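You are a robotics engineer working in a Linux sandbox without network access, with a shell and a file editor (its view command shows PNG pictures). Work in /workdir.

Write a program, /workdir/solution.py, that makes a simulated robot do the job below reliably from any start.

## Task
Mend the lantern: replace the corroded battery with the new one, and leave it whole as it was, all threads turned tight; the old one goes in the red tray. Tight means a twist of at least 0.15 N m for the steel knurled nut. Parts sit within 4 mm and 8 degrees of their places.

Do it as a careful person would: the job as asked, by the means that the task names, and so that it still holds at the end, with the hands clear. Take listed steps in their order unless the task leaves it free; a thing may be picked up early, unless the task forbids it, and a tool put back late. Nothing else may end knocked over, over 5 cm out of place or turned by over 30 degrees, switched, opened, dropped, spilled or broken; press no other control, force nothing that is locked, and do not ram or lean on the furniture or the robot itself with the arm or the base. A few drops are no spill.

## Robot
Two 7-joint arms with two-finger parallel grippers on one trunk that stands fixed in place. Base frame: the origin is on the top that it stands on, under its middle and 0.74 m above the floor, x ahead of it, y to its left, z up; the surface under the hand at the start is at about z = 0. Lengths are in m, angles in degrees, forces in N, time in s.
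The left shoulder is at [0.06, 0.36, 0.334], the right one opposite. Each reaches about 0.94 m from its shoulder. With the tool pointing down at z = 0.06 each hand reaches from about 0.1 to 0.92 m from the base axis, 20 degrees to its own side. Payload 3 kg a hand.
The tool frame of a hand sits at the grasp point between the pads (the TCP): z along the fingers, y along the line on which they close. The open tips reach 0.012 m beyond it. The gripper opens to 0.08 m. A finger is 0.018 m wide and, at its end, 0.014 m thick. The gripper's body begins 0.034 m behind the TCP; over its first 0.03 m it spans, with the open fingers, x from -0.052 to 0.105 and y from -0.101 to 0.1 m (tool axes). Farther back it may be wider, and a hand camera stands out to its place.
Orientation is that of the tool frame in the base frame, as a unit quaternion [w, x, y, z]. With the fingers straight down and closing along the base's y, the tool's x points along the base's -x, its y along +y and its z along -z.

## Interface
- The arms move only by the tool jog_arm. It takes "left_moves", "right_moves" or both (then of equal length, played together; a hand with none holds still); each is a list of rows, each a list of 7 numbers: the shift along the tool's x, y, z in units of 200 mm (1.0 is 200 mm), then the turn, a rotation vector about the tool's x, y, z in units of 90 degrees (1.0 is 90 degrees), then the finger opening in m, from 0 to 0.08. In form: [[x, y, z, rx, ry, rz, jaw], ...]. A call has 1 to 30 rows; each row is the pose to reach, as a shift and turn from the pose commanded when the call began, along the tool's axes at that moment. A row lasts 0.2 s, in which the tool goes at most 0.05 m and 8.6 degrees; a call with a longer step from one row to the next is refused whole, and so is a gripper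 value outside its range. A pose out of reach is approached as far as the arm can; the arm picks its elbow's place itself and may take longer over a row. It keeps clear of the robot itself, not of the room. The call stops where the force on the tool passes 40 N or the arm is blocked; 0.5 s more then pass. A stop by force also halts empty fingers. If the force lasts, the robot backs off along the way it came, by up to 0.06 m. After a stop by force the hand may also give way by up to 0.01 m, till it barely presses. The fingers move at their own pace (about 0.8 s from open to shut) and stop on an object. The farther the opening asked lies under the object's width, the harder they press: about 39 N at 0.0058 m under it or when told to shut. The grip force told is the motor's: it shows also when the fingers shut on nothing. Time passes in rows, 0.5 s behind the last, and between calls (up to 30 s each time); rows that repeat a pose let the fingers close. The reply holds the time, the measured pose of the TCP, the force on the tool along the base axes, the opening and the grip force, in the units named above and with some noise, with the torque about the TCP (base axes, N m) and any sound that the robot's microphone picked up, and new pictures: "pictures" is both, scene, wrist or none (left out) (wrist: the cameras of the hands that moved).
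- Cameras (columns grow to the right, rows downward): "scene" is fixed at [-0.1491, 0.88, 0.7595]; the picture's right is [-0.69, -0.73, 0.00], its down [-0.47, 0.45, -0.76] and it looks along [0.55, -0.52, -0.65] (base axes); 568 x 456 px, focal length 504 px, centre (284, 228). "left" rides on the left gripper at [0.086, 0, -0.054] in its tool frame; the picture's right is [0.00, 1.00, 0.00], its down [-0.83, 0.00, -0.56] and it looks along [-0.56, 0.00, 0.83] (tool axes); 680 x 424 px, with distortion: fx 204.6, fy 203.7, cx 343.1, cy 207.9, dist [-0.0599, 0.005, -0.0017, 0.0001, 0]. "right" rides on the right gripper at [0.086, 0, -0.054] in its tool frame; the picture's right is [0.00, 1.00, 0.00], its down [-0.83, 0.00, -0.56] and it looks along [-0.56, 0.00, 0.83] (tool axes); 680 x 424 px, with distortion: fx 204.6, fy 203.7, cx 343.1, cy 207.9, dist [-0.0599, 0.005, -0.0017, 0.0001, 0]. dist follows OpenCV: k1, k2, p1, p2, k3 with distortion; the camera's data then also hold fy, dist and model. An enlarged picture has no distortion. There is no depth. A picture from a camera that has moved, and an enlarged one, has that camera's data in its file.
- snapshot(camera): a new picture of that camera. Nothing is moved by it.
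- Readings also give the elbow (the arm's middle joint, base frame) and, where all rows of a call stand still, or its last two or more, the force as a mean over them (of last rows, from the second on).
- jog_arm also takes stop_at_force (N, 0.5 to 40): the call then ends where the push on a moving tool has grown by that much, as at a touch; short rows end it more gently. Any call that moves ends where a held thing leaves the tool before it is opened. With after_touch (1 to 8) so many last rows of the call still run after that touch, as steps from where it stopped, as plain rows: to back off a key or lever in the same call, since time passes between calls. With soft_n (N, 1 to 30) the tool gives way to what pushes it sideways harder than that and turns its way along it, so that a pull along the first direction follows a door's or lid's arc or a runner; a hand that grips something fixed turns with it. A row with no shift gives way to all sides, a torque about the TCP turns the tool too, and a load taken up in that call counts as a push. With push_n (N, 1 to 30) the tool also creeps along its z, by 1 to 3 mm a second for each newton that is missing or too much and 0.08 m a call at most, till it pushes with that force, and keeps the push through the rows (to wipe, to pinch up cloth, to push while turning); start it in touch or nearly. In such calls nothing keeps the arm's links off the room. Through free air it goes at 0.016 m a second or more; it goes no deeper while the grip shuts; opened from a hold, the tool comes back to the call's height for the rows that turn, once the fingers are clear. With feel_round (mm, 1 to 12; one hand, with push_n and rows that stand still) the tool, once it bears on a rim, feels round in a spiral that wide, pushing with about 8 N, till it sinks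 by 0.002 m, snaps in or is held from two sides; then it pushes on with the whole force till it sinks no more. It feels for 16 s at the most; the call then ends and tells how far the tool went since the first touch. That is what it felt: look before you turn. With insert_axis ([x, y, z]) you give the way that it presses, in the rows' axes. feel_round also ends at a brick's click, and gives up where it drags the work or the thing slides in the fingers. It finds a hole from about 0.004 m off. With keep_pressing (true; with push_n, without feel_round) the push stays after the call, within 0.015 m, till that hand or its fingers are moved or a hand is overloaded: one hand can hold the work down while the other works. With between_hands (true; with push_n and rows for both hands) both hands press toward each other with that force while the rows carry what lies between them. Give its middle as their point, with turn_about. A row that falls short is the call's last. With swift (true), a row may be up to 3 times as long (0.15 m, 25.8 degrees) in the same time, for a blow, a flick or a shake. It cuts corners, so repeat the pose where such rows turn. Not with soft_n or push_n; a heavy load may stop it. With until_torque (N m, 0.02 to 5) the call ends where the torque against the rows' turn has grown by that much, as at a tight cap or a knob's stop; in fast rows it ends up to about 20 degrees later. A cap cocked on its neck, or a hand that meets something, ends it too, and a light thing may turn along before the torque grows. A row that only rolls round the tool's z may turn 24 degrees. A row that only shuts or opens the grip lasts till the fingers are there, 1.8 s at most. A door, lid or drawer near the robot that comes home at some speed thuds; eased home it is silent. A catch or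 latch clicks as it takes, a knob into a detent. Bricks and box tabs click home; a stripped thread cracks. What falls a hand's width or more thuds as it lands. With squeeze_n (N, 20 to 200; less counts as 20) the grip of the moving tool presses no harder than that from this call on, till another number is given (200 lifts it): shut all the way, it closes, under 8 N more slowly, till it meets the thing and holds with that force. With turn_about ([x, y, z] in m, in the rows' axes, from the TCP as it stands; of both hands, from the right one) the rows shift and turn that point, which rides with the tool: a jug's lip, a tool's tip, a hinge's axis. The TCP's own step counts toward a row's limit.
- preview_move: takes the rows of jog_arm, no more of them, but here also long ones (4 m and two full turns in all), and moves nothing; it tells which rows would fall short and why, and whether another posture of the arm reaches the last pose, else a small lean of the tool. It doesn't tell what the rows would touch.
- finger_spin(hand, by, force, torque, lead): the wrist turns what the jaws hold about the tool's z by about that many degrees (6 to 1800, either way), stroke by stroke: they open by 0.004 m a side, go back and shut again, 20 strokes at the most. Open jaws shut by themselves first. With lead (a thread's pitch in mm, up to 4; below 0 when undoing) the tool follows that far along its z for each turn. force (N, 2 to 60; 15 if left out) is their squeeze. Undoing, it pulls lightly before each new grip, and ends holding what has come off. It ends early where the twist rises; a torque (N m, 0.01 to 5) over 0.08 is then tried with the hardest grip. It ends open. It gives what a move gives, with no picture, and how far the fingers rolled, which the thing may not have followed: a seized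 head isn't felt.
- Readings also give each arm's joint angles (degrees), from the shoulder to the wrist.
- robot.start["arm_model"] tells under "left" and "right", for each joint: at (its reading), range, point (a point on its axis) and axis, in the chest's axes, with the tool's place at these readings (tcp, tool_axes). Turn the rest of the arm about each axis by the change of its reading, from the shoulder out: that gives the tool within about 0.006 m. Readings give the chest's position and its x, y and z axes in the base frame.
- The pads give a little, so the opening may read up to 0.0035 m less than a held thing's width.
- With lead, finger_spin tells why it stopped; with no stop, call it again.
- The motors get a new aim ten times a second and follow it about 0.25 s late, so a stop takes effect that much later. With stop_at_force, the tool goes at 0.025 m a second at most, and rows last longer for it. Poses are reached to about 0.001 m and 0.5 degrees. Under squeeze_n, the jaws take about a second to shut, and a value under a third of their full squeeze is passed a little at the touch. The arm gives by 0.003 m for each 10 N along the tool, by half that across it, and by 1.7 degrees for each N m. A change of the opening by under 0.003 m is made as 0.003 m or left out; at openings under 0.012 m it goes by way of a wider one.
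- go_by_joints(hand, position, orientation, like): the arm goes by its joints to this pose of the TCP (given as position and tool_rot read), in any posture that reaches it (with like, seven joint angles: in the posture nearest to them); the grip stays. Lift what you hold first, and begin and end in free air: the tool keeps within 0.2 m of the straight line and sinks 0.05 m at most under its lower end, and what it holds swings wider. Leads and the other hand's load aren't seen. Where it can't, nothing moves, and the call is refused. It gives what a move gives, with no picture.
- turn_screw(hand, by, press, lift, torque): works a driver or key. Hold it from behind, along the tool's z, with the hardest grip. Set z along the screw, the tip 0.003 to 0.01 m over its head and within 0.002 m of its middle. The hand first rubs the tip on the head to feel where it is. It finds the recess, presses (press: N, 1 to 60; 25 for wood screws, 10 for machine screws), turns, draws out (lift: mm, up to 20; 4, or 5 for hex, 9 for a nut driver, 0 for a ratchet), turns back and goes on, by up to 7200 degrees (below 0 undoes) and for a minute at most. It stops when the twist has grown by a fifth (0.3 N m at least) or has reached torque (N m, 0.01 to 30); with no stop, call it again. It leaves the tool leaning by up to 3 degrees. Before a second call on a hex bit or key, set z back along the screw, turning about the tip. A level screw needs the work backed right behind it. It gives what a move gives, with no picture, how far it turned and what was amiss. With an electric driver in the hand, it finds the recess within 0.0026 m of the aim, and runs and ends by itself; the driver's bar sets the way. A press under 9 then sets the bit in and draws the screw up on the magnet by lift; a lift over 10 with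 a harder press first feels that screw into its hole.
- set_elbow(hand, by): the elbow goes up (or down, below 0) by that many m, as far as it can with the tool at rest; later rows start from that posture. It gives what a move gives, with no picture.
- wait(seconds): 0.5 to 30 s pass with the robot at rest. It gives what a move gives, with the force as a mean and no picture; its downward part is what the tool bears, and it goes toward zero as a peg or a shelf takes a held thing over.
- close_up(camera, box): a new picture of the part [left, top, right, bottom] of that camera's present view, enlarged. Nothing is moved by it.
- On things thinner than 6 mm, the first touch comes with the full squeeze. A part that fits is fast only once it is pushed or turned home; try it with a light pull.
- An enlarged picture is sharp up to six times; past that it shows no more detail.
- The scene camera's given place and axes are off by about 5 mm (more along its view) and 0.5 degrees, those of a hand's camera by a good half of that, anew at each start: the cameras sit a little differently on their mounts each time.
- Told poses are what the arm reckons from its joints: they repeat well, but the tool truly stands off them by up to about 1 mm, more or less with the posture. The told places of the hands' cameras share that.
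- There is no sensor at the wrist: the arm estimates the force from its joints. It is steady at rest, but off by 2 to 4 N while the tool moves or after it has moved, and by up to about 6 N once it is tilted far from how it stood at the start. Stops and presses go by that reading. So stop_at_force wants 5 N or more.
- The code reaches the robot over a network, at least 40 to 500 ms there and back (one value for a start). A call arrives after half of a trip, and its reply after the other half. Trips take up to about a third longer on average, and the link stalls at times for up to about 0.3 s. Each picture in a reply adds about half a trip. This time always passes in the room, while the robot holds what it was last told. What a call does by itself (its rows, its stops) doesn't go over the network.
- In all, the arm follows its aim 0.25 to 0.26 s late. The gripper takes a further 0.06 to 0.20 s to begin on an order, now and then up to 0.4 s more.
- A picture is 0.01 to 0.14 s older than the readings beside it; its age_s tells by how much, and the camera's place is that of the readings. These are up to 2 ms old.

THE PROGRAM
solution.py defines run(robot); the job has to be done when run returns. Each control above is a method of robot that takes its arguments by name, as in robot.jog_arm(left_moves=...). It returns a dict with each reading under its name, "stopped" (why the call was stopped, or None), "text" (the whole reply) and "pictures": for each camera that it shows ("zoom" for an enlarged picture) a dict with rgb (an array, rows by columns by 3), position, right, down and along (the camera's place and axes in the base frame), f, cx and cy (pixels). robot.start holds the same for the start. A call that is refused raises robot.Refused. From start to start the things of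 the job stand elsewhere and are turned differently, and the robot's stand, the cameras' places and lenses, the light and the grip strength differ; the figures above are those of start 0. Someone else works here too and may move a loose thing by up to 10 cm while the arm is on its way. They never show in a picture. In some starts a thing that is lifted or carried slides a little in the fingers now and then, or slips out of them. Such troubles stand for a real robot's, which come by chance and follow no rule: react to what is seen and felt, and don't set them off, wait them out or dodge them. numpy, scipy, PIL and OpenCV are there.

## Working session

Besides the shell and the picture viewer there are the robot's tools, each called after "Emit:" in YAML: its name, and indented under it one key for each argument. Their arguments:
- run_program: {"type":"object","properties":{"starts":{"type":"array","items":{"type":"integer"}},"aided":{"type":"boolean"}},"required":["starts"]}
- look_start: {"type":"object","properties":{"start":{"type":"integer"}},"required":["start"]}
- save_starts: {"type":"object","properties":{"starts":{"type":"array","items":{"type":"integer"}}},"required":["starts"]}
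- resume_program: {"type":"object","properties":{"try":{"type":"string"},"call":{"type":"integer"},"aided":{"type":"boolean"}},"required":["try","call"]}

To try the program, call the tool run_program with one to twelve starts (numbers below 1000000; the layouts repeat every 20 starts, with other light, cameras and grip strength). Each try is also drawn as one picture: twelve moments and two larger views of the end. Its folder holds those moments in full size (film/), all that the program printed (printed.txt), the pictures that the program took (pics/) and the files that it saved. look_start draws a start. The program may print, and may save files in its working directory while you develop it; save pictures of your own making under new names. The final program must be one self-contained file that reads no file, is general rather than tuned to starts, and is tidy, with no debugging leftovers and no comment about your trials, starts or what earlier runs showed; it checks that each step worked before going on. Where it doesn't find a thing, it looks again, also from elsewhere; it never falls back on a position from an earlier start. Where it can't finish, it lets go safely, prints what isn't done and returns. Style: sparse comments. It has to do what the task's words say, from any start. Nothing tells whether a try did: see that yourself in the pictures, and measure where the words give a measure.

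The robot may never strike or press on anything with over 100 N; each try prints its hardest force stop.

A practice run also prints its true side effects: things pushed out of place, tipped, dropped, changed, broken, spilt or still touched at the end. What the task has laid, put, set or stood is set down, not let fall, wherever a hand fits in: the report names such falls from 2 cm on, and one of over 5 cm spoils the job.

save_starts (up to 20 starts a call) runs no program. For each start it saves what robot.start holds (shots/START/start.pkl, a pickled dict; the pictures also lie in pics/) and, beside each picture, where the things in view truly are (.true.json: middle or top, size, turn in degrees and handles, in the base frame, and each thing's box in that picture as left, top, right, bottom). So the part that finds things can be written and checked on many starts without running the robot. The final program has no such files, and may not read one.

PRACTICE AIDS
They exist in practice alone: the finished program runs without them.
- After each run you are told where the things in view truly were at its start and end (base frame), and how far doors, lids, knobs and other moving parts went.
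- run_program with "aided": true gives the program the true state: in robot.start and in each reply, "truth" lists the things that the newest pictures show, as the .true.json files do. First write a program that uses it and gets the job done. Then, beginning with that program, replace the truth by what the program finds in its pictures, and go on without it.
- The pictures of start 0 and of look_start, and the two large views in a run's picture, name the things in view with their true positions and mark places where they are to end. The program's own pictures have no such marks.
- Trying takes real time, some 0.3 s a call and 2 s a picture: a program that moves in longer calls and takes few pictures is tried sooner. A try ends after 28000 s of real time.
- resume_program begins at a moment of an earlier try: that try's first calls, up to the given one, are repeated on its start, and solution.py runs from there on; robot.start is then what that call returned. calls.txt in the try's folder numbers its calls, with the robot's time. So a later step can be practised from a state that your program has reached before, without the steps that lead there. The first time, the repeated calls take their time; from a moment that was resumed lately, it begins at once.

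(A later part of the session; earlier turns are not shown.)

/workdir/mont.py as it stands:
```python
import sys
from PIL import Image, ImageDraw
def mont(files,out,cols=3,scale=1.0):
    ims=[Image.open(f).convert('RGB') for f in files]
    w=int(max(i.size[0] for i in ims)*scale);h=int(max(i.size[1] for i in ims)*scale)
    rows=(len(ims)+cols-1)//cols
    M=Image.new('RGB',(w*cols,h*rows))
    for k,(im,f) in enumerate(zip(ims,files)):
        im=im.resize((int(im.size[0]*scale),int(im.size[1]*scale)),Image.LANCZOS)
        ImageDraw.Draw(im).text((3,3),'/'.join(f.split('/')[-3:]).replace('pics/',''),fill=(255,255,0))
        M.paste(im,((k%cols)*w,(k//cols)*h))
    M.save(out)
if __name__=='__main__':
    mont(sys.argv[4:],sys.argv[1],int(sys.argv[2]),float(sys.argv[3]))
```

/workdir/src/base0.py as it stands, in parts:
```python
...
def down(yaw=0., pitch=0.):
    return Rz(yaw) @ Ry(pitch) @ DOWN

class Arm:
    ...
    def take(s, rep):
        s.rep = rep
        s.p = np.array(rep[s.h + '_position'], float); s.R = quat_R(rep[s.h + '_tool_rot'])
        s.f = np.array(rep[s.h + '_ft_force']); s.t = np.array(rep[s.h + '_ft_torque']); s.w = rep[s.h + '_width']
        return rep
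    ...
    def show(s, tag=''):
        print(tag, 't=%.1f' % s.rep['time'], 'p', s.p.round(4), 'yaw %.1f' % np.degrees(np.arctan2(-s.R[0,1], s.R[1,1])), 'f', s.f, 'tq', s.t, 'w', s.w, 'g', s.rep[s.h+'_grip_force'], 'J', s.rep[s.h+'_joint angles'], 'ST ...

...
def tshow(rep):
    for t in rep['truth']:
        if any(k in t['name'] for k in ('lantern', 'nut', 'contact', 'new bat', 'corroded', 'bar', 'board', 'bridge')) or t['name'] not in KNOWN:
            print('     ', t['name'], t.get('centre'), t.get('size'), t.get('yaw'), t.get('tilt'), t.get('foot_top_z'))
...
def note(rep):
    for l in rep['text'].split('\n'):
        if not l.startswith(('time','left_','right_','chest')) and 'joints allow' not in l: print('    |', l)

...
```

Emit:
resume_program:
  try: "007_start0"
  call: 83
  aided: true

```text
start 0: the program ran to its end; ended at 375 s after 34 calls; force stops 1, the hardest at 40 N; side effects: none; picture: runs/008_start0/film.png
truly, at the start (base frame, m): orange lantern middle [0.285, 0.407, 0.074], turned -96.0 degrees; new battery middle [0.262, 0.219, 0.053], turned -92.0 degrees; lantern hood middle [0.308, 0.405, 0.101], turned -96.0 degrees; lantern handle middle [0.308, 0.405, 0.147], turned -96.0 degrees; steel knurled nut middle [0.313, 0.447, 0.138], turned -96.0 degrees; steel knurled nut middle [0.304, 0.362, 0.138], turned -96.0 degrees; scrap tray top [0.312, 0.608, 0.004], turned -81.0 degrees; leaflet middle [0.582, -0.12, 0.133], turned -90.0 degrees; long valve cover middle [0.398, 0.03, 0.007], turned -90.0 degrees; leaflet middle [0.546, 0.417, 0.133], turned -90.0 degrees; red tray middle [0.312, 0.608, 0.015], turned -81.0 degrees; refilled battery middle [0.298, -0.12, 0.058], turned -90.0 degrees;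 rubber valve cap middle [0.283, 0.002, 0.006], turned -90.0 degrees; rubber valve cap middle [0.283, 0.048, 0.006], turned -90.0 degrees; rubber valve cap middle [0.283, 0.094, 0.006], turned -90.0 degrees
truly, at the end (base frame, m): orange lantern middle [0.348, 0.409, 0.074], turned -85.0 degrees; new battery middle [0.262, 0.219, 0.053], turned -92.0 degrees; contact bridge middle [0.37, 0.412, 0.111], turned -85.0 degrees; lantern hood middle [0.359, 0.159, 0.024], turned -104.0 degrees; lantern handle middle [0.171, 0.679, 0.022], turned -21.0 degrees; steel knurled nut middle [0.384, 0.52, 0.007], turned 140.0 degrees; steel knurled nut middle [0.407, 0.5, 0.011], turned 80.0 degrees; corroded battery middle [0.37, 0.411, 0.058], turned -85.0 degrees; scrap tray top [0.311, 0.608, 0.004], turned -81.0 degrees; leaflet middle [0.557, 0.417, 0.133], turned -92.0 degrees; red bolt carton middle [0.408, 0.284, 0.01], turned -98.0 degrees; red tray middle [0.311, 0.608, 0.015], turned -81.0 degrees; leaflet middle [0.582, -0.12, 0.133], turned -90.0 degrees; long valve cover middle [0.399, 0.029, 0.007], turned -90.0 degrees; rubber valve cap middle [0.283, 0.048, 0.006], turned -90.0 degrees; refilled battery middle [0.298, -0.12, 0.058], turned -90.0 degrees
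truly, parts that move: flat brown box inner wall turns from 90 (shut) to 0 (open) degrees: 0 at the start, 0 to 0 on the way, 0 at the end; flat brown box right front ear turns from 90 (shut) to 0 (open) degrees: -0 at the start, -0 to -0 on the way, -0 at the end; flat brown box wall top turns from 90 (shut) to 0 (open) degrees: -0 at the start, -0 to -0 on the way, -0 at the end; flat brown box front wall turns from 90 (shut) to 0 (open) degrees: -0 at the start, -0 to -0 on the way, -0 at the end; flat brown box left front ear turns from 90 (shut) to 0 (open) degrees: -0 at the start, -0 to -0 on the way, -0 at the end; flat brown box left side turns from 90 (shut) to 0 (open) degrees: -0 at the start, -0 to -0 on the way, -0 at the end
-20.7, -6.3, 160.9, -3.2, 40.0, -64.0] STOP None
    | stops so far: 1, the hardest at 40 N
 t=357.4 p [0.3608 0.1595 0.0994] yaw -100.0 f [-0.3 -0.7 -1.3] tq [-0.12 -0.15  0.04] w 0.058 g 39.3 J [40.0, 0.1, -6.4, 163.1, -0.7, 16.7, -65.5] STOP None
    | stops so far: 1, the hardest at 40 N
 t=360.9 p [0.3598 0.1596 0.0527] yaw -99.9 f [ 0.4  0.6 -0.6] tq [-0.07  0.05 -0.07] w 0.058 g 38.7 J [37.7, 10.7, -2.8, 161.9, 4.4, 6.9, -69.3] STOP stopped in row 2 (left hand): the force on the tool changed by as much as was asked; the commanded pose now lies on the row's line, as far along as the tool got
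    | stops so far: 1, the hardest at 40 N
    | stopped in row 2 (left hand): the force on the tool changed by as much as was asked; the commanded pose now lies on the row's line, as far along as the tool got
 t=362.3 p [0.36   0.1598 0.0532] yaw -99.9 f [ 0.7  0.  -0.7] tq [0.09 0.13 0.  ] w 0.078 g 0.1 J [37.6, 10.6, -2.7, 162.0, 4.4, 7.0, -69.4] STOP None
    | stops so far: 1, the hardest at 40 N
 t=364.0 p [0.3603 0.1604 0.1997] yaw -100.0 f [ 0.3 -0.1 -0.6] tq [ 0.03 -0.03 -0.02] w 0.078 g 0.0 J [37.7, -19.7, -4.5, 161.9, -2.6, 37.5, -64.5] STOP None
    | stops so far: 1, the hardest at 40 N
 t=367.8 p [0.3701 0.4109 0.2007] yaw 5.2 f [ 0.3 -1.  -0.3] tq [ 0.07 -0.13 -0.12] w 0.04 g 0.0 J [-4.7, -29.3, -5.6, 169.4, -4.2, 40.1, -1.2] STOP None
    | stops so far: 1, the hardest at 40 N
      orange lantern [0.348, 0.409, 0.074] [0.104, 0.104, 0.147] -85.0 0 [0.0, 0.147]
      new battery [0.262, 0.219, 0.053] [0.047, 0.047, 0.106] -92.0 0 [0.0, 0.106]
      contact bridge [0.37, 0.412, 0.111] [0.097, 0.02, 0.012] -85.0 0 [0.105, 0.117]
      lantern hood [0.359, 0.159, 0.024] [0.106, 0.058, 0.047] -104.0 0 [0.0, 0.047]
      lantern handle [0.171, 0.679, 0.022] [0.104, 0.084, 0.044] -21.0 0 [0.0, 0.044]
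      steel knurled nut [0.384, 0.52, 0.007] [0.022, 0.022, 0.014] 140.0 0 [0.0, 0.014]
      steel knurled nut [0.407, 0.5, 0.011] [0.022, 0.022, 0.014] 80.0 90 [-0.002, 0.024]
      corroded battery [0.37, 0.411, 0.058] [0.047, 0.047, 0.106] -85.0 0 [0.005, 0.111]
 t=370.2 p [0.4208 0.4104 0.1999] yaw 4.8 f [-0.2 -0.3 -0.8] tq [-0.22 -0.15  0.06] w 0.04 g 0.1 J [-3.2, -19.1, -5.2, 161.2, -3.0, 37.7, -0.9] STOP None
    | stops so far: 1, the hardest at 40 N
 t=374.2 p [0.3696 0.4123 0.1703] yaw -85.2 f [-0.2 -0.3 -1.1] tq [-0.07 -0.02  0.02] w 0.04 g 0.1 J [8.5, -24.8, -22.6, 170.5, -17.2, 33.8, -83.0] STOP None
    | stops so far: 1, the hardest at 40 N
```

```bash
cd /workdir; cat runs/008_start0/printed.txt | grep -v 'stops so far\|knurled\|new batt' | sed 's/ J \[.*\] STOP/ /' | cut -c1-200; cd runs/008_start0/pics; ls *.png; python3 /workdir/mont.py /workdir/v/a.png 3 1 $(ls *.png | grep -v 000_ | head -12);  python3 /workdir/mont.py /workdir/v/b.png 3 1 $(ls *.png | grep -v 000_ | tail -n +13)
```

```text
 t=315.0 p [0.3697 0.4495 0.2202] yaw 5.2 f [-0.5 -1.3 -1. ] tq [-0.03 -0.24 -0.02] w 0.016 g 38.9  None
 t=317.0 p [0.3006 0.6207 0.2196] yaw 20.0 f [ 0.4 -1.8 -0.8] tq [-0.06 -0.07  0.05] w 0.016 g 38.7  None
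 t=319.2 p [0.1701 0.6805 0.2197] yaw 69.6 f [ 0.1 -1.3 -1.7] tq [ 0.07  0.05 -0.02] w 0.016 g 38.8  None
 t=321.5 p [0.17   0.68   0.0498] yaw 69.5 f [ 1.6 -0.3 -0.7] tq [-0.01  0.13 -0.02] w 0.016 g 38.6  None
 t=323.2 p [0.1709 0.6793 0.0382] yaw 69.5 f [-0.7 -0.5 -0.2] tq [ 0.16 -0.06  0.17] w 0.016 g 39.5  stopped in row 1 (left hand): the force on the tool changed by as much as was asked; the commanded 
    | stopped in row 1 (left hand): the force on the tool changed by as much as was asked; the commanded pose now lies on the row's line, as far along as the tool got
 t=324.4 p [0.1709 0.6793 0.0382] yaw 69.5 f [-0.9 -0.3 -0.9] tq [ 0.11 -0.1   0.16] w 0.04 g 0.2  None
 t=326.4 p [0.1696 0.6805 0.2199] yaw 69.5 f [ 0.5  0.2 -0.9] tq [-0.03  0.02  0.05] w 0.04 g 0.0  None
 t=329.0 p [0.3007 0.6205 0.2197] yaw 20.0 f [-1.  -0.8 -0.6] tq [-0.11 -0.07 -0.03] w 0.04 g 0.1  None
 t=331.2 p [0.3697 0.4111 0.2197] yaw 5.2 f [-1.  -0.1 -1.2] tq [-0.03 -0.03 -0.17] w 0.078 g 0.0  None
 t=335.2 p [0.3708 0.4111 0.1701] yaw -85.2 f [-0.6 -1.8 -0.4] tq [ 0.07 -0.21 -0.03] w 0.078 g 0.1  None
 t=337.5 p [0.3701 0.4112 0.1168] yaw -85.1 f [ 0.2 -0.8  0. ] tq [-0.01 -0.02 -0.04] w 0.078 g 0.0  None
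 t=339.3 p [0.37   0.4112 0.117 ] yaw -85.1 f [ 0.  -0.8  0. ] tq [-0.06 -0.01 -0.07] w 0.0577 g 39.0  None
hood t=340.7 p [0.37   0.4112 0.117 ] yaw -85.1 f [ 0.  -0.9  0.1] tq [ 0.02 -0.01 -0.05] w 0.0577 g 39.2  None
      orange lantern [0.348, 0.409, 0.074] [0.104, 0.104, 0.147] -85.0 0 [0.0, 0.147]
      contact bridge [0.37, 0.412, 0.111] [0.097, 0.02, 0.012] -85.0 0 [0.105, 0.117]
      lantern hood [0.37, 0.411, 0.102] [0.106, 0.058, 0.047] -85.0 0 [0.078, 0.125]
      lantern handle [0.171, 0.679, 0.022] [0.104, 0.084, 0.044] -21.0 0 [0.0, 0.044]
 t=342.9 p [0.3704 0.4109 0.1232] yaw -85.1 f [ 0.1 -0.6 -1.8] tq [ 0.04  0.05 -0.04] w 0.0577 g 38.9  None
up 6 t=344.2 p [0.3703 0.4109 0.1231] yaw -85.1 f [ 0.1 -0.7 -1.8] tq [ 0.06  0.07 -0.06] w 0.0577 g 39.1  None
      orange lantern [0.348, 0.409, 0.074] [0.104, 0.104, 0.147] -85.0 0 [0.0, 0.147]
      contact bridge [0.37, 0.412, 0.111] [0.097, 0.02, 0.012] -85.0 0 [0.105, 0.117]
      lantern hood [0.37, 0.411, 0.107] [0.106, 0.058, 0.047] -85.0 0 [0.084, 0.131]
      lantern handle [0.171, 0.679, 0.022] [0.104, 0.084, 0.044] -21.0 0 [0.0, 0.044]
 t=346.6 p [0.3697 0.4108 0.1531] yaw -85.1 f [-0.8 -1.2 -1.1] tq [-0.03 -0.12 -0.22] w 0.0577 g 38.8  None
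up 36 t=348.0 p [0.3698 0.4108 0.1531] yaw -85.1 f [-0.8 -1.1 -1.1] tq [-0.04 -0.13 -0.23] w 0.0577 g 39.2  None
      orange lantern [0.348, 0.409, 0.074] [0.104, 0.104, 0.147] -85.0 0 [0.0, 0.147]
      contact bridge [0.37, 0.412, 0.111] [0.097, 0.02, 0.012] -85.0 0 [0.105, 0.117]
      lantern hood [0.369, 0.41, 0.138] [0.106, 0.058, 0.047] -85.0 0 [0.114, 0.161]
      lantern handle [0.171, 0.679, 0.022] [0.104, 0.084, 0.044] -21.0 0 [0.0, 0.044]
 t=350.5 p [0.37   0.4112 0.1982] yaw -85.1 f [ 0.2 -0.1 -1. ] tq [-0.02 -0.05  0.06] w 0.058 g 39.4  None
up 81 t=352.2 p [0.37   0.4112 0.1981] yaw -85.1 f [ 0.1 -0.1 -1. ] tq [-0.01 -0.05  0.05] w 0.058 g 38.9  None
      orange lantern [0.348, 0.409, 0.074] [0.104, 0.104, 0.147] -85.0 0 [0.0, 0.147]
      contact bridge [0.37, 0.412, 0.111] [0.097, 0.02, 0.012] -85.0 0 [0.105, 0.117]
      lantern hood [0.37, 0.411, 0.182] [0.106, 0.058, 0.047] -85.0 0 [0.159, 0.206]
      lantern handle [0.171, 0.679, 0.022] [0.104, 0.084, 0.044] -21.0 0 [0.0, 0.044]
      corroded battery [0.37, 0.411, 0.058] [0.047, 0.047, 0.106] -85.0 0 [0.005, 0.111]
 t=354.9 p [0.3607 0.1597 0.2085] yaw -99.8 f [-0.3  0.1 -1. ] tq [-0.19 -0.06 -0.01] w 0.058 g 38.8  None
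 t=357.4 p [0.3608 0.1595 0.0994] yaw -100.0 f [-0.3 -0.7 -1.3] tq [-0.12 -0.15  0.04] w 0.058 g 39.3  None
 t=360.9 p [0.3598 0.1596 0.0527] yaw -99.9 f [ 0.4  0.6 -0.6] tq [-0.07  0.05 -0.07] w 0.058 g 38.7  stopped in row 2 (left hand): the force on the tool changed by as much as was asked; the commanded
    | stopped in row 2 (left hand): the force on the tool changed by as much as was asked; the commanded pose now lies on the row's line, as far along as the tool got
 t=362.3 p [0.36   0.1598 0.0532] yaw -99.9 f [ 0.7  0.  -0.7] tq [0.09 0.13 0.  ] w 0.078 g 0.1  None
 t=364.0 p [0.3603 0.1604 0.1997] yaw -100.0 f [ 0.3 -0.1 -0.6] tq [ 0.03 -0.03 -0.02] w 0.078 g 0.0  None
 t=367.8 p [0.3701 0.4109 0.2007] yaw 5.2 f [ 0.3 -1.  -0.3] tq [ 0.07 -0.13 -0.12] w 0.04 g 0.0  None
      orange lantern [0.348, 0.409, 0.074] [0.104, 0.104, 0.147] -85.0 0 [0.0, 0.147]
      contact bridge [0.37, 0.412, 0.111] [0.097, 0.02, 0.012] -85.0 0 [0.105, 0.117]
      lantern hood [0.359, 0.159, 0.024] [0.106, 0.058, 0.047] -104.0 0 [0.0, 0.047]
      lantern handle [0.171, 0.679, 0.022] [0.104, 0.084, 0.044] -21.0 0 [0.0, 0.044]
      corroded battery [0.37, 0.411, 0.058] [0.047, 0.047, 0.106] -85.0 0 [0.005, 0.111]
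 t=370.2 p [0.4208 0.4104 0.1999] yaw 4.8 f [-0.2 -0.3 -0.8] tq [-0.22 -0.15  0.06] w 0.04 g 0.1  None
 t=374.2 p [0.3696 0.4123 0.1703] yaw -85.2 f [-0.2 -0.3 -1.1] tq [-0.07 -0.02  0.02] w 0.04 g 0.1  None
119_left.png
123_left.png
123_scene.png
124_left.png
125_left.png
126_zoom.png
127_left.png
128_zoom.png
132_zoom.png
138_left.png
138_scene.png
140_zoom.png
141_left.png
141_scene.png
142_left.png
142_scene.png
145_left.png
146_left.png
146_scene.png
147_zoom.png
148_left.png
149_zoom.png
150_left.png
151_zoom.png
```

View /workdir/v/a.png

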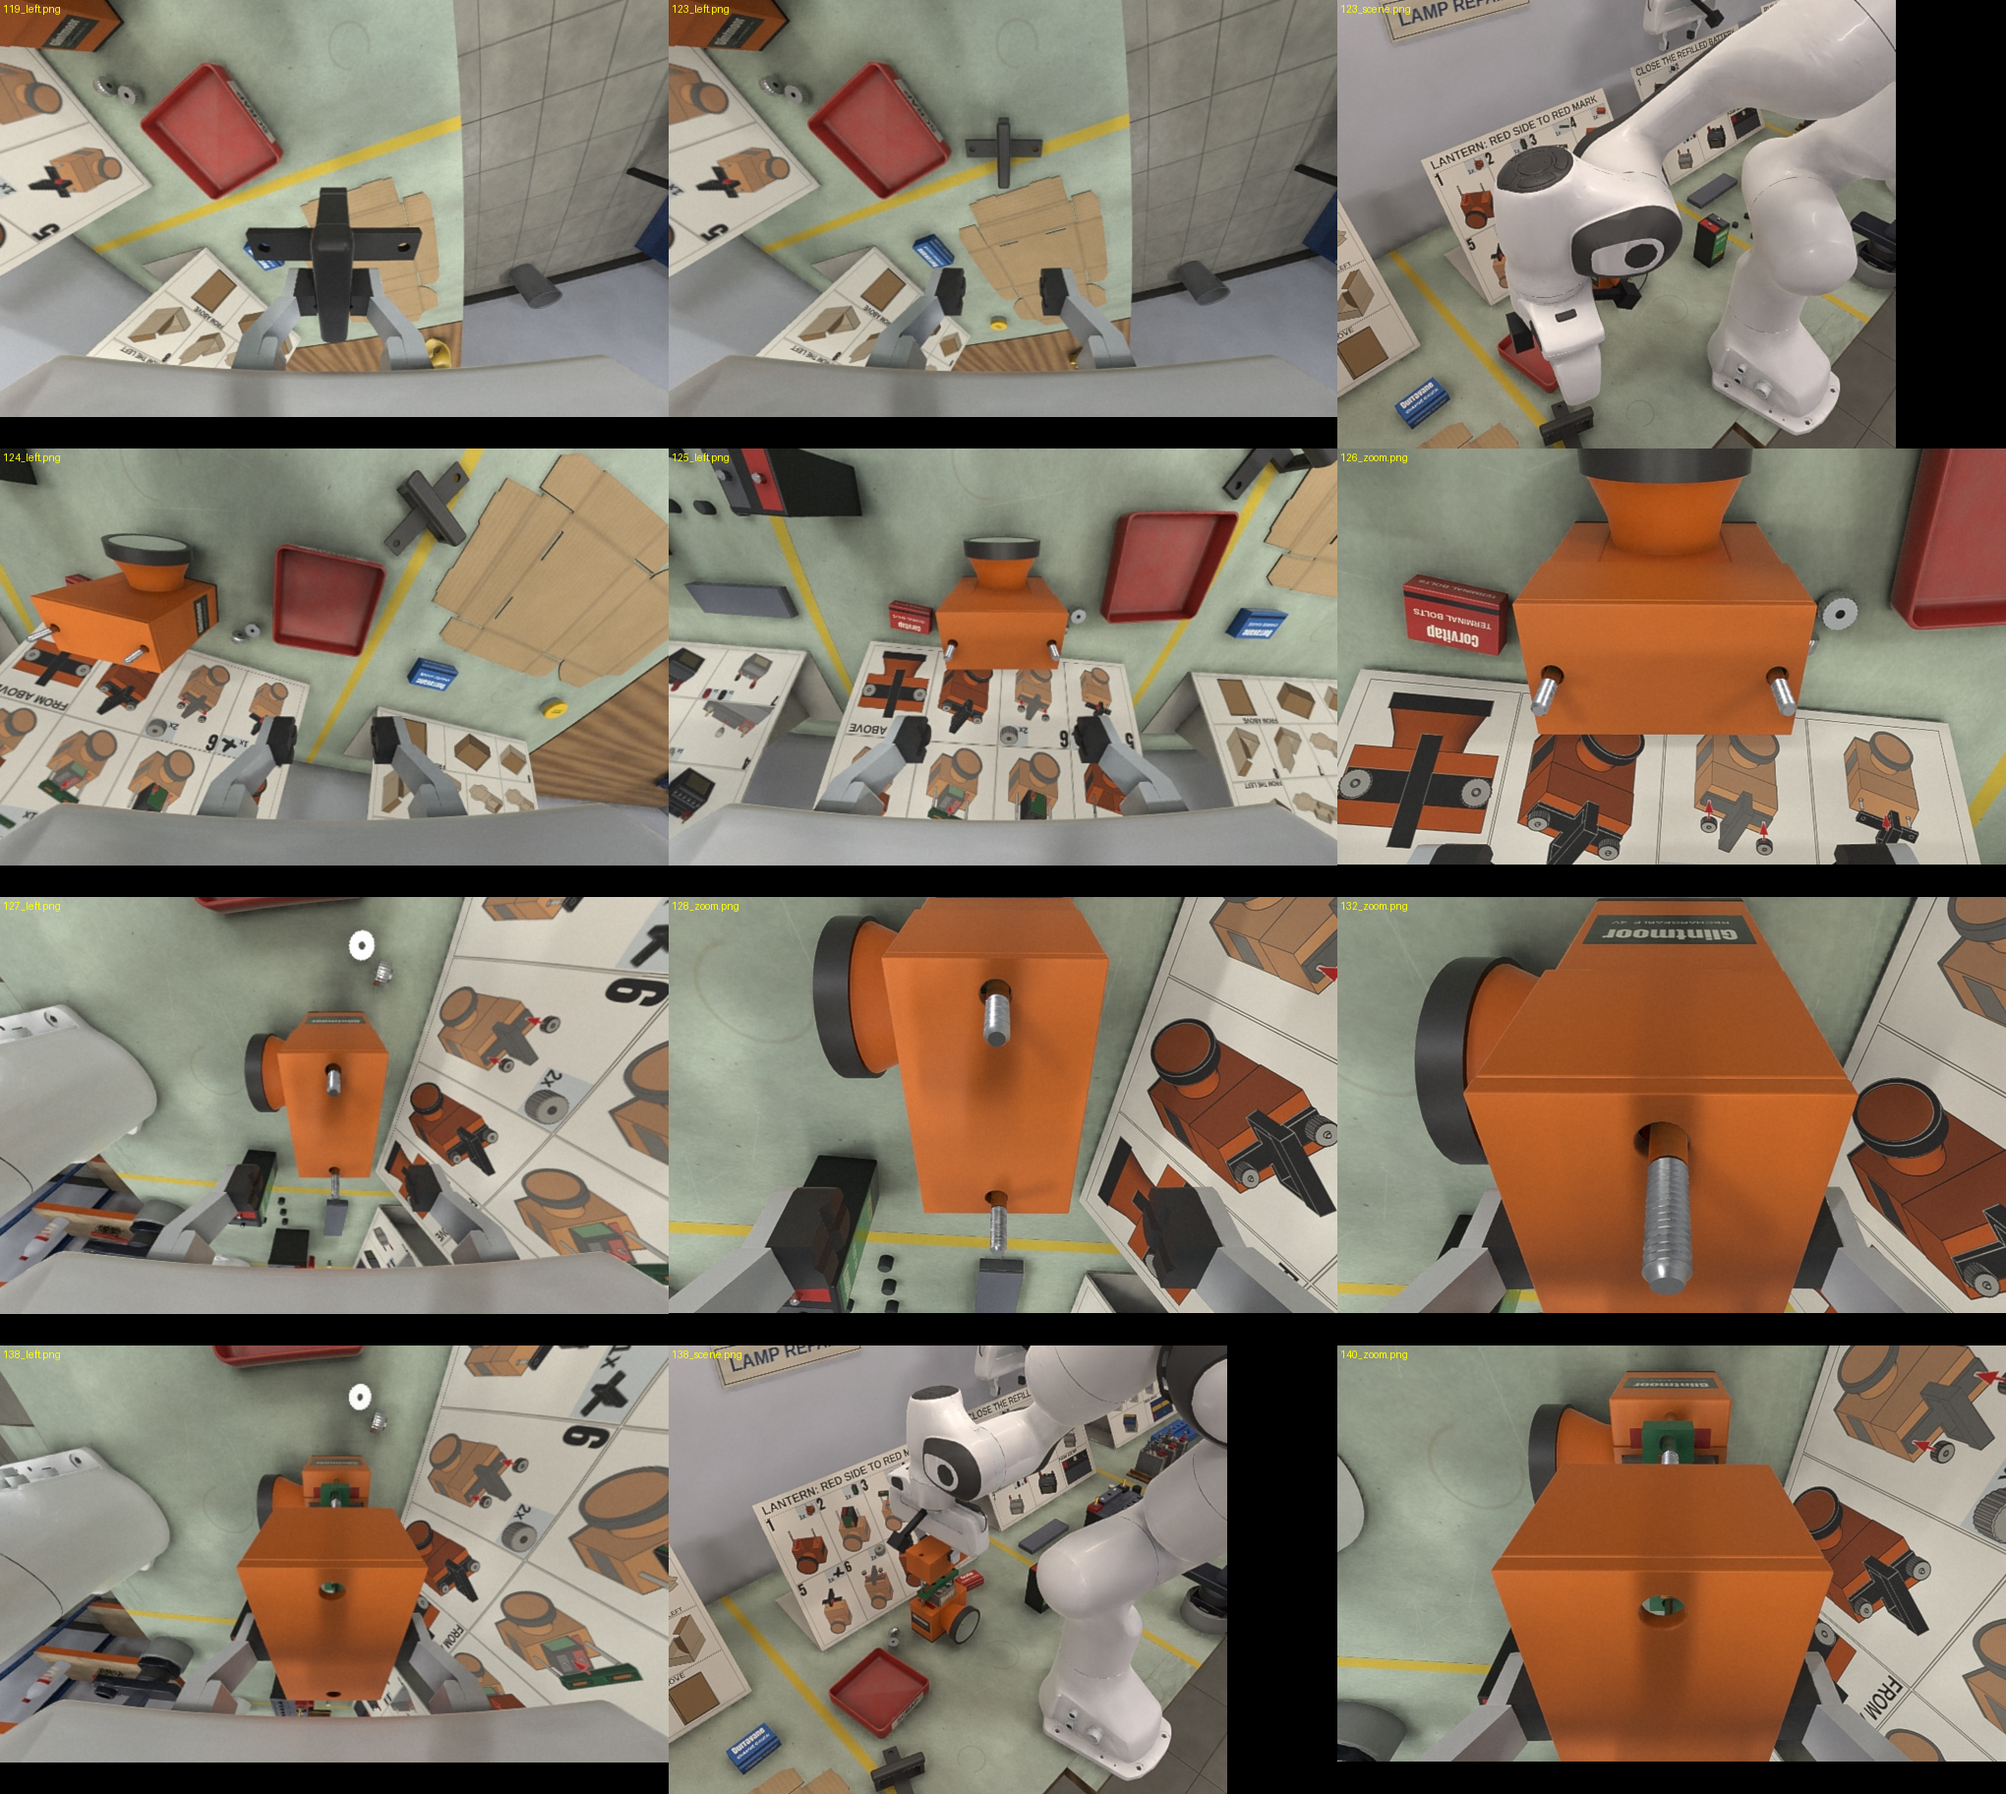

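View /workdir/v/b.png

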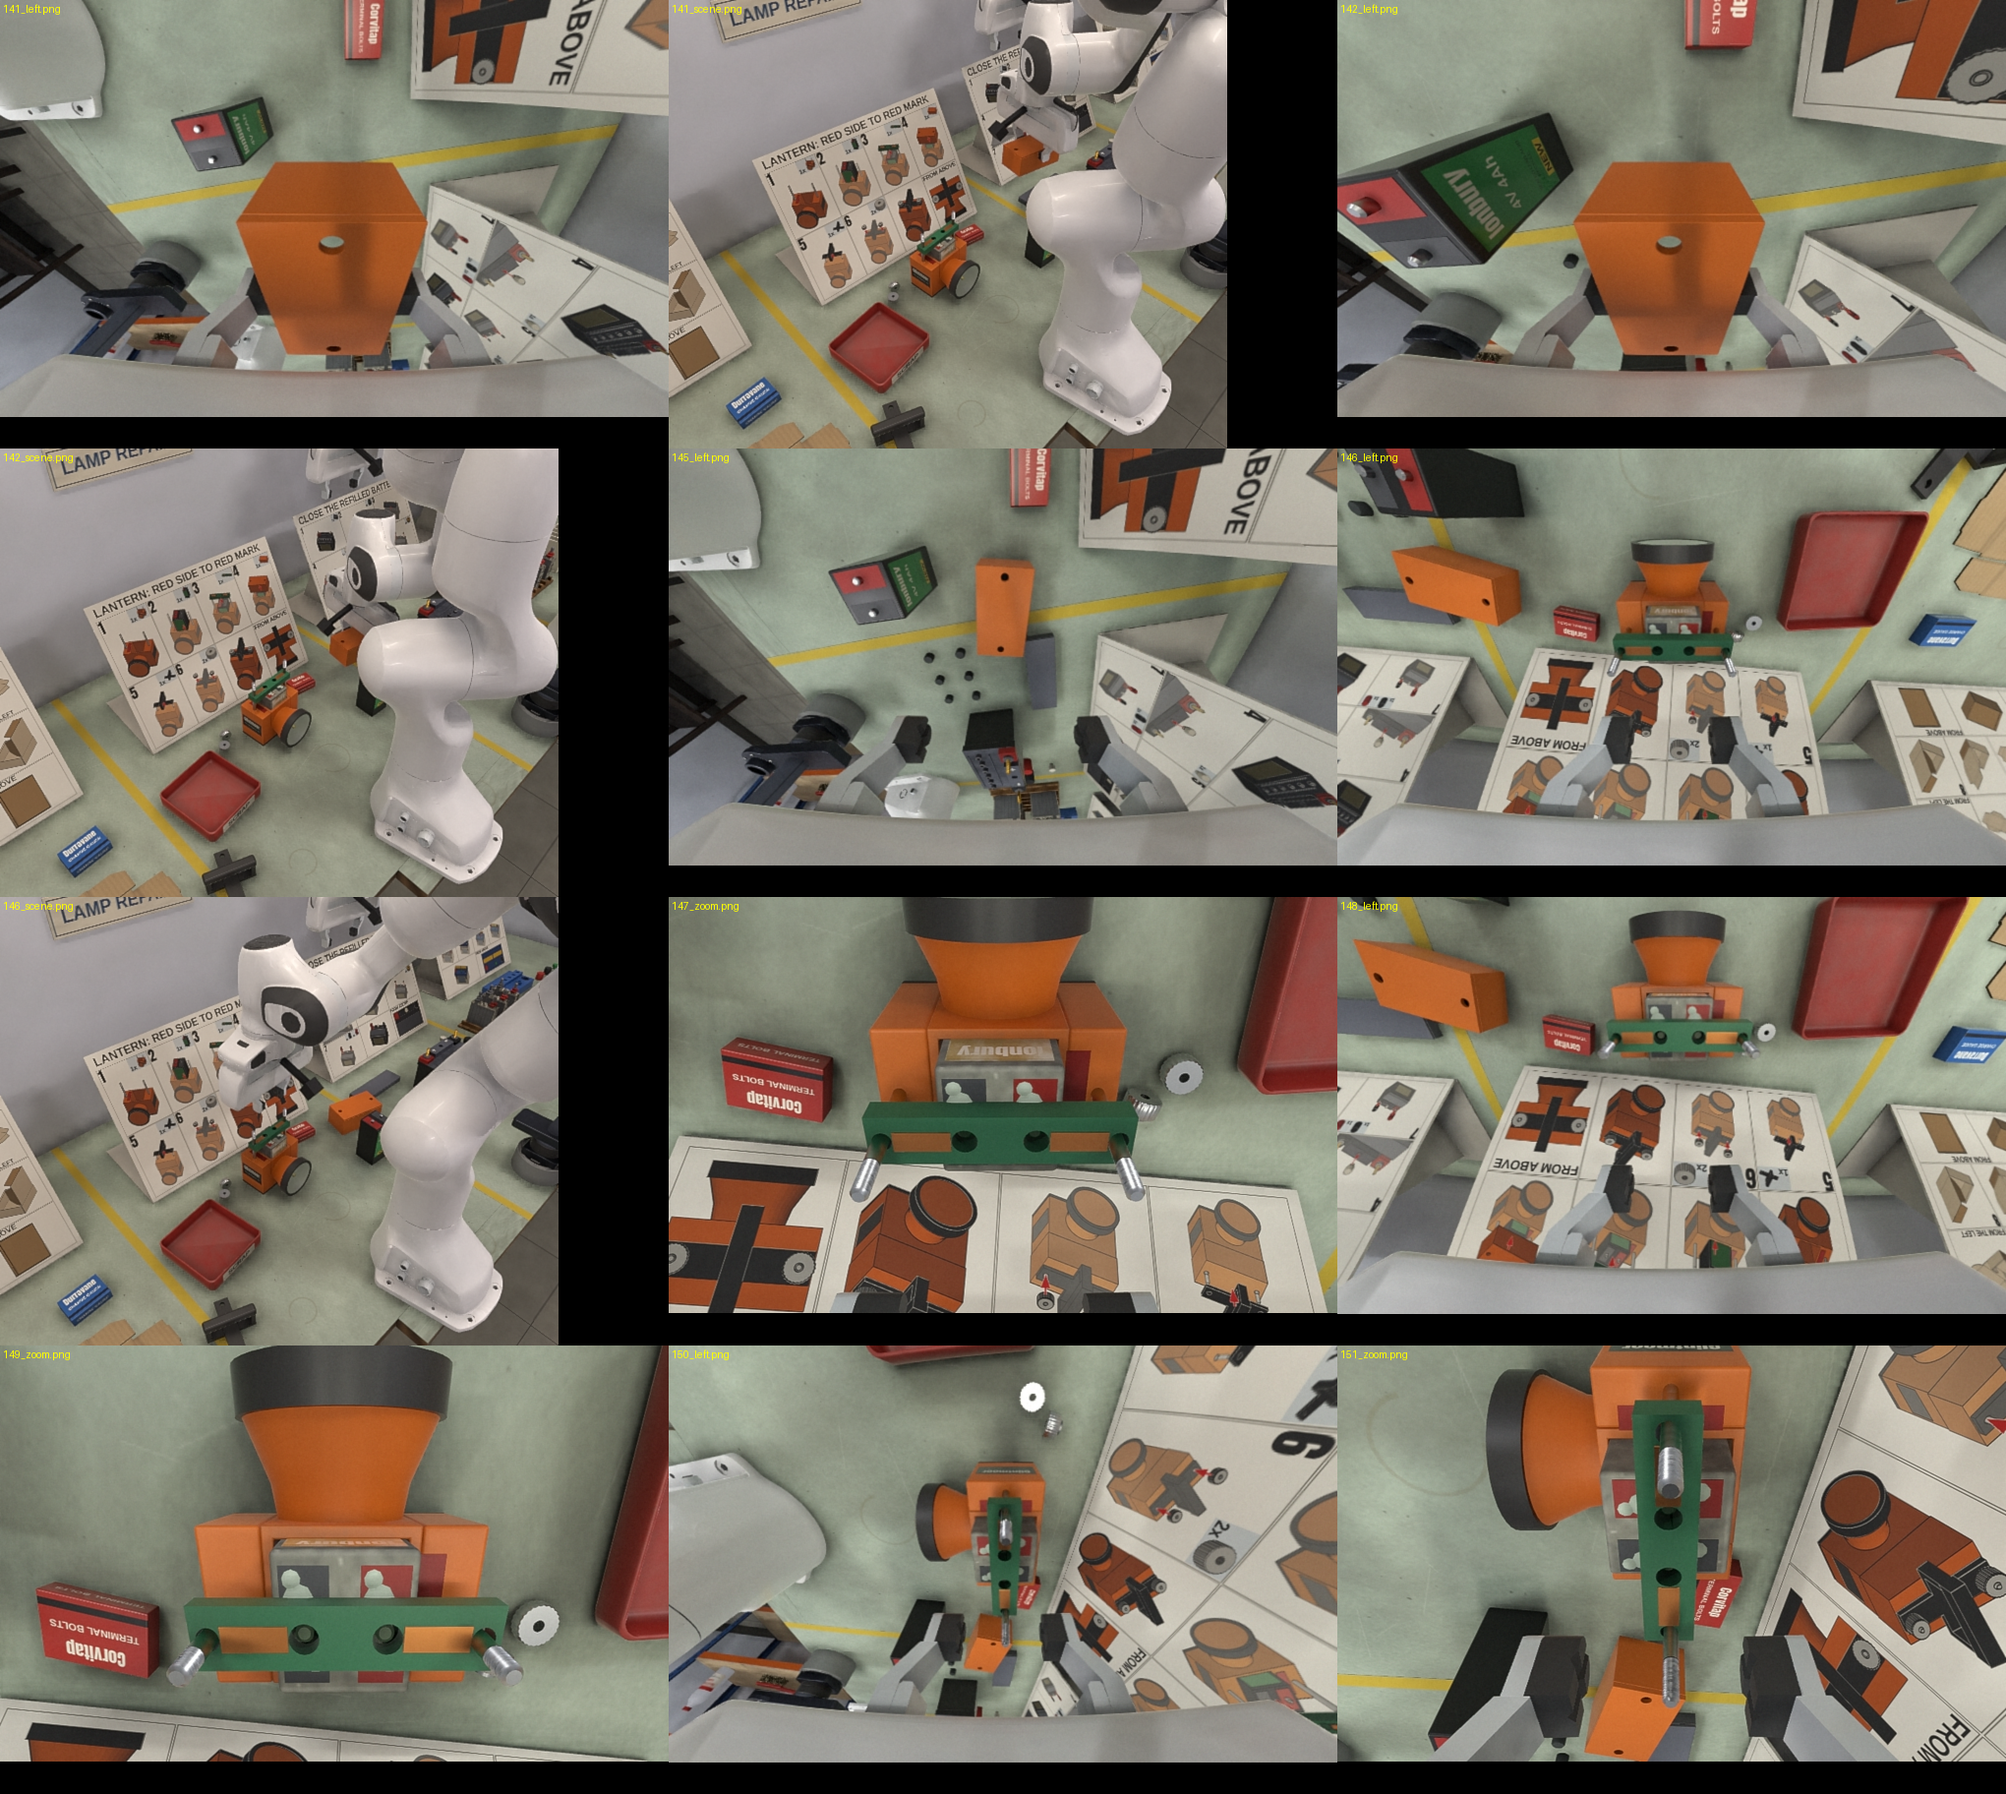

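```bash
cd /workdir; tail -2 runs/008_start0/calls.txt; cat src/base0.py - > solution.py <<'E'

def run(robot):
    L = Arm(robot, 'left'); Rr = Arm(robot, 'right')
    def go(*a, **k):
        rep = L.go(*a, **k); L.show(); note(rep); return rep
    def weigh(tag):
        rep = L.take(robot.wait(seconds=0.5)); L.show(tag); tshow(rep); return rep
    def zoom(box=[223,130,463,330]): robot.close_up(camera='left', box=box)
    L.jaw = 0.04
    c = np.array([0.370, 0.412]); y = -85
    go([c[0], c[1], 0.1195], down(y), step=0.015); go(jaw=0); weigh('bridge'); zoom([223,100,463,380])
    go(L.p + [0, 0, 0.006], step=0.002); weigh('up 6')
    go(L.p + [0, 0, 0.045], step=0.004, pictures='wrist'); weigh('up 51'); zoom([223,100,463,380])
    go([0.37, 0.412, 0.22]); go([0.30, 0.55, 0.22], down(-30)); go([0.18, 0.62, 0.22], down(0))
    go([0.18, 0.62, 0.10], down(0)); go([0.17, 0.55, 0.09], down(0, 15)); go([0.17, 0.55, 0.02], down(0, 15), step=0.02)
    go([0.17, 0.55, 0.010], stop_at_force=6); go(jaw=0.04); go([0.19, 0.58, 0.09], pictures='both'); go([0.3, 0.58, 0.22], down(0))
    rep = go([0.37, 0.411, 0.20], down(5), jaw=0.04, pictures='both'); zoom([223,100,463,280]); tshow(rep)
    rep = go([0.42, 0.411, 0.20], down(5), jaw=0.04, pictures='wrist'); zoom([223,20,463,200])
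    go([0.37, 0.411, 0.25], down(0), jaw=0.07, pictures='both')
    Rr.go([0.40, 0.14, 0.27], down(90, -50), pictures='wrist'); Rr.show()
    robot.close_up(camera='right', box=[223,60,463,300])
    go(R=down(-85), pictures='both'); robot.snapshot(camera='right')
    robot.close_up(camera='right', box=[223,60,463,300])
    Rr.go([0.45, 0.0, 0.35], down(30, 0))
    go([0.37, 0.411, 0.17], down(y), pictures='wrist'); zoom()
E
```

```text
116 374.2 s jog_arm
117 374.8 s close_up
```

Emit:
resume_program:
  try: "008_start0"
  call: 116
  aided: true

```text
start 0: the program ran to its end; ended at 422 s after 32 calls; force stops 0; side effects: none; picture: runs/009_start0/film.png
truly, at the start (base frame, m): orange lantern middle [0.285, 0.407, 0.074], turned -96.0 degrees; new battery middle [0.262, 0.219, 0.053], turned -92.0 degrees; lantern hood middle [0.308, 0.405, 0.101], turned -96.0 degrees; lantern handle middle [0.308, 0.405, 0.147], turned -96.0 degrees; steel knurled nut middle [0.313, 0.447, 0.138], turned -96.0 degrees; steel knurled nut middle [0.304, 0.362, 0.138], turned -96.0 degrees; scrap tray top [0.312, 0.608, 0.004], turned -81.0 degrees; leaflet middle [0.582, -0.12, 0.133], turned -90.0 degrees; long valve cover middle [0.398, 0.03, 0.007], turned -90.0 degrees; leaflet middle [0.546, 0.417, 0.133], turned -90.0 degrees; red tray middle [0.312, 0.608, 0.015], turned -81.0 degrees; refilled battery middle [0.298, -0.12, 0.058], turned -90.0 degrees; rubber valve cap middle [0.283, 0.002, 0.006], turned -90.0 degrees; rubber valve cap middle [0.283, 0.048, 0.006], turned -90.0 degrees; rubber valve cap middle [0.283, 0.094, 0.006], turned -90.0 degrees
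truly, at the end (base frame, m): orange lantern middle [0.348, 0.409, 0.074], turned -85.0 degrees; new battery middle [0.262, 0.219, 0.053], turned -92.0 degrees; contact bridge middle [0.18, 0.615, 0.01], turned 9.0 degrees; lantern hood middle [0.358, 0.152, 0.03], turned -106.0 degrees; lantern handle middle [0.171, 0.68, 0.022], turned -21.0 degrees; steel knurled nut middle [0.384, 0.52, 0.007], turned 140.0 degrees; steel knurled nut middle [0.407, 0.5, 0.011], turned 80.0 degrees; corroded battery middle [0.37, 0.411, 0.058], turned -85.0 degrees; scrap tray top [0.311, 0.608, 0.004], turned -81.0 degrees; leaflet middle [0.557, 0.417, 0.133], turned -92.0 degrees; red bolt carton middle [0.408, 0.284, 0.01], turned -98.0 degrees; red tray middle [0.311, 0.608, 0.015], turned -81.0 degrees; leaflet middle [0.582, -0.12, 0.133], turned -90.0 degrees; long valve cover middle [0.398, 0.03, 0.007], turned -90.0 degrees; refilled battery middle [0.298, -0.12, 0.058], turned -90.0 degrees; rubber valve cap middle [0.283, 0.094, 0.006], turned -90.0 degrees
truly, parts that move: flat brown box inner wall turns from 90 (shut) to 0 (open) degrees: 0 at the start, 0 to 0 on the way, 0 at the end; flat brown box right front ear turns from 90 (shut) to 0 (open) degrees: -0 at the start, -0 to -0 on the way, -0 at the end; flat brown box wall top turns from 90 (shut) to 0 (open) degrees: -0 at the start, -0 to -0 on the way, -0 at the end; flat brown box front wall turns from 90 (shut) to 0 (open) degrees: -0 at the start, -0 to -0 on the way, -0 at the end; flat brown box right side turns from 90 (shut) to 0 (open) degrees: -0 at the start, -0 to -0 on the way, -0 at the end; flat brown box left front ear turns from 90 (shut) to 0 (open) degrees: -0 at the start, -0 to -0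 on the way, -0 at the end
15.5, -18.1, -64.3, 173.8, -52.5, 23.7, -28.0] STOP None
    | stops so far: 1, the hardest at 40 N
 t=399.9 p [0.1778 0.6072 0.0973] yaw 0.3 f [ 1.   0.4 -1.4] tq [-0.07  0.04 -0.06] w 0.0404 g 0.0 J [-15.5, -18.1, -64.3, 173.8, -52.5, 23.7, -28.0] STOP None
    | left hand out of reach, approached as far as the arm can: row 1 (row 1: the arm would meet the robot's body; short by 0.031 m and 0.0 degrees)
    | stops so far: 1, the hardest at 40 N
 t=402.2 p [0.3015 0.5793 0.22  ] yaw -0.1 f [ 0.  -1.2 -1.6] tq [ 0.06  0.2  -0.01] w 0.0404 g 0.1 J [-3.8, -38.2, -43.4, 164.6, -33.8, 50.5, -17.5] STOP None
    | stops so far: 1, the hardest at 40 N
 t=404.1 p [0.3692 0.4108 0.1995] yaw 5.0 f [1.3 0.1 0.5] tq [-0.11  0.2   0.06] w 0.0404 g 0.0 J [12.9, -31.8, -26.9, 169.0, -20.8, 42.0, 10.4] STOP None
    | stops so far: 1, the hardest at 40 N
      orange lantern [0.348, 0.409, 0.074] [0.104, 0.104, 0.147] -85.0 0 [0.0, 0.147]
      new battery [0.262, 0.219, 0.053] [0.047, 0.047, 0.106] -92.0 0 [0.0, 0.106]
      contact bridge [0.18, 0.615, 0.01] [0.097, 0.02, 0.012] 9.0 90 [0.0, 0.02]
      lantern hood [0.358, 0.152, 0.03] [0.106, 0.058, 0.047] -106.0 15 [0.0, 0.061]
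      lantern handle [0.171, 0.68, 0.022] [0.104, 0.084, 0.044] -21.0 0 [0.0, 0.044]
      steel knurled nut [0.384, 0.52, 0.007] [0.022, 0.022, 0.014] 140.0 0 [0.0, 0.014]
      steel knurled nut [0.407, 0.5, 0.011] [0.022, 0.022, 0.014] 80.0 90 [-0.002, 0.024]
      corroded battery [0.37, 0.411, 0.058] [0.047, 0.047, 0.106] -85.0 0 [0.005, 0.111]
 t=406.2 p [0.4202 0.4118 0.2004] yaw 5.0 f [ 0.3 -0.8  1. ] tq [0.03 0.11 0.08] w 0.0404 g 0.0 J [17.8, -21.2, -28.6, 160.6, -15.6, 39.3, 8.2] STOP None
    | stops so far: 1, the hardest at 40 N
 t=408.2 p [0.3694 0.4106 0.2494] yaw 0.2 f [ 1.1 -0.6 -0.2] tq [-0.06  0.03  0.08] w 0.0704 g 0.0 J [13.0, -39.9, -24.5, 165.8, -20.1, 52.8, 6.2] STOP None
    | stops so far: 1, the hardest at 40 N
 t=412.0 p [0.3999 0.1404 0.2703] yaw 90.0 f [ 1.2 -1.   0.1] tq [-0.03 -0.25  0.07] w 0.08 g 0.1 J [29.3, 6.5, 26.0, 128.8, 85.8, 23.9, -111.8] STOP None
 t=415.8 p [0.37   0.4106 0.2499] yaw -85.4 f [-0.7 -0.1 -0.5] tq [-0.1  -0.01 -0.05] w 0.0704 g 0.1 J [29.6, -46.7, -42.1, 164.2, -34.5, 59.1, -68.0] STOP None
    | stops so far: 1, the hardest at 40 N
 t=421.3 p [0.3694 0.4108 0.1702] yaw -84.7 f [ 1.2 -0.1 -0.5] tq [-0.28  0.14  0.03] w 0.0704 g 0.1 J [32.6, -32.8, -51.9, 168.5, -40.4, 40.9, -66.2] STOP None
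    | stops so far: 1, the hardest at 40 N
```

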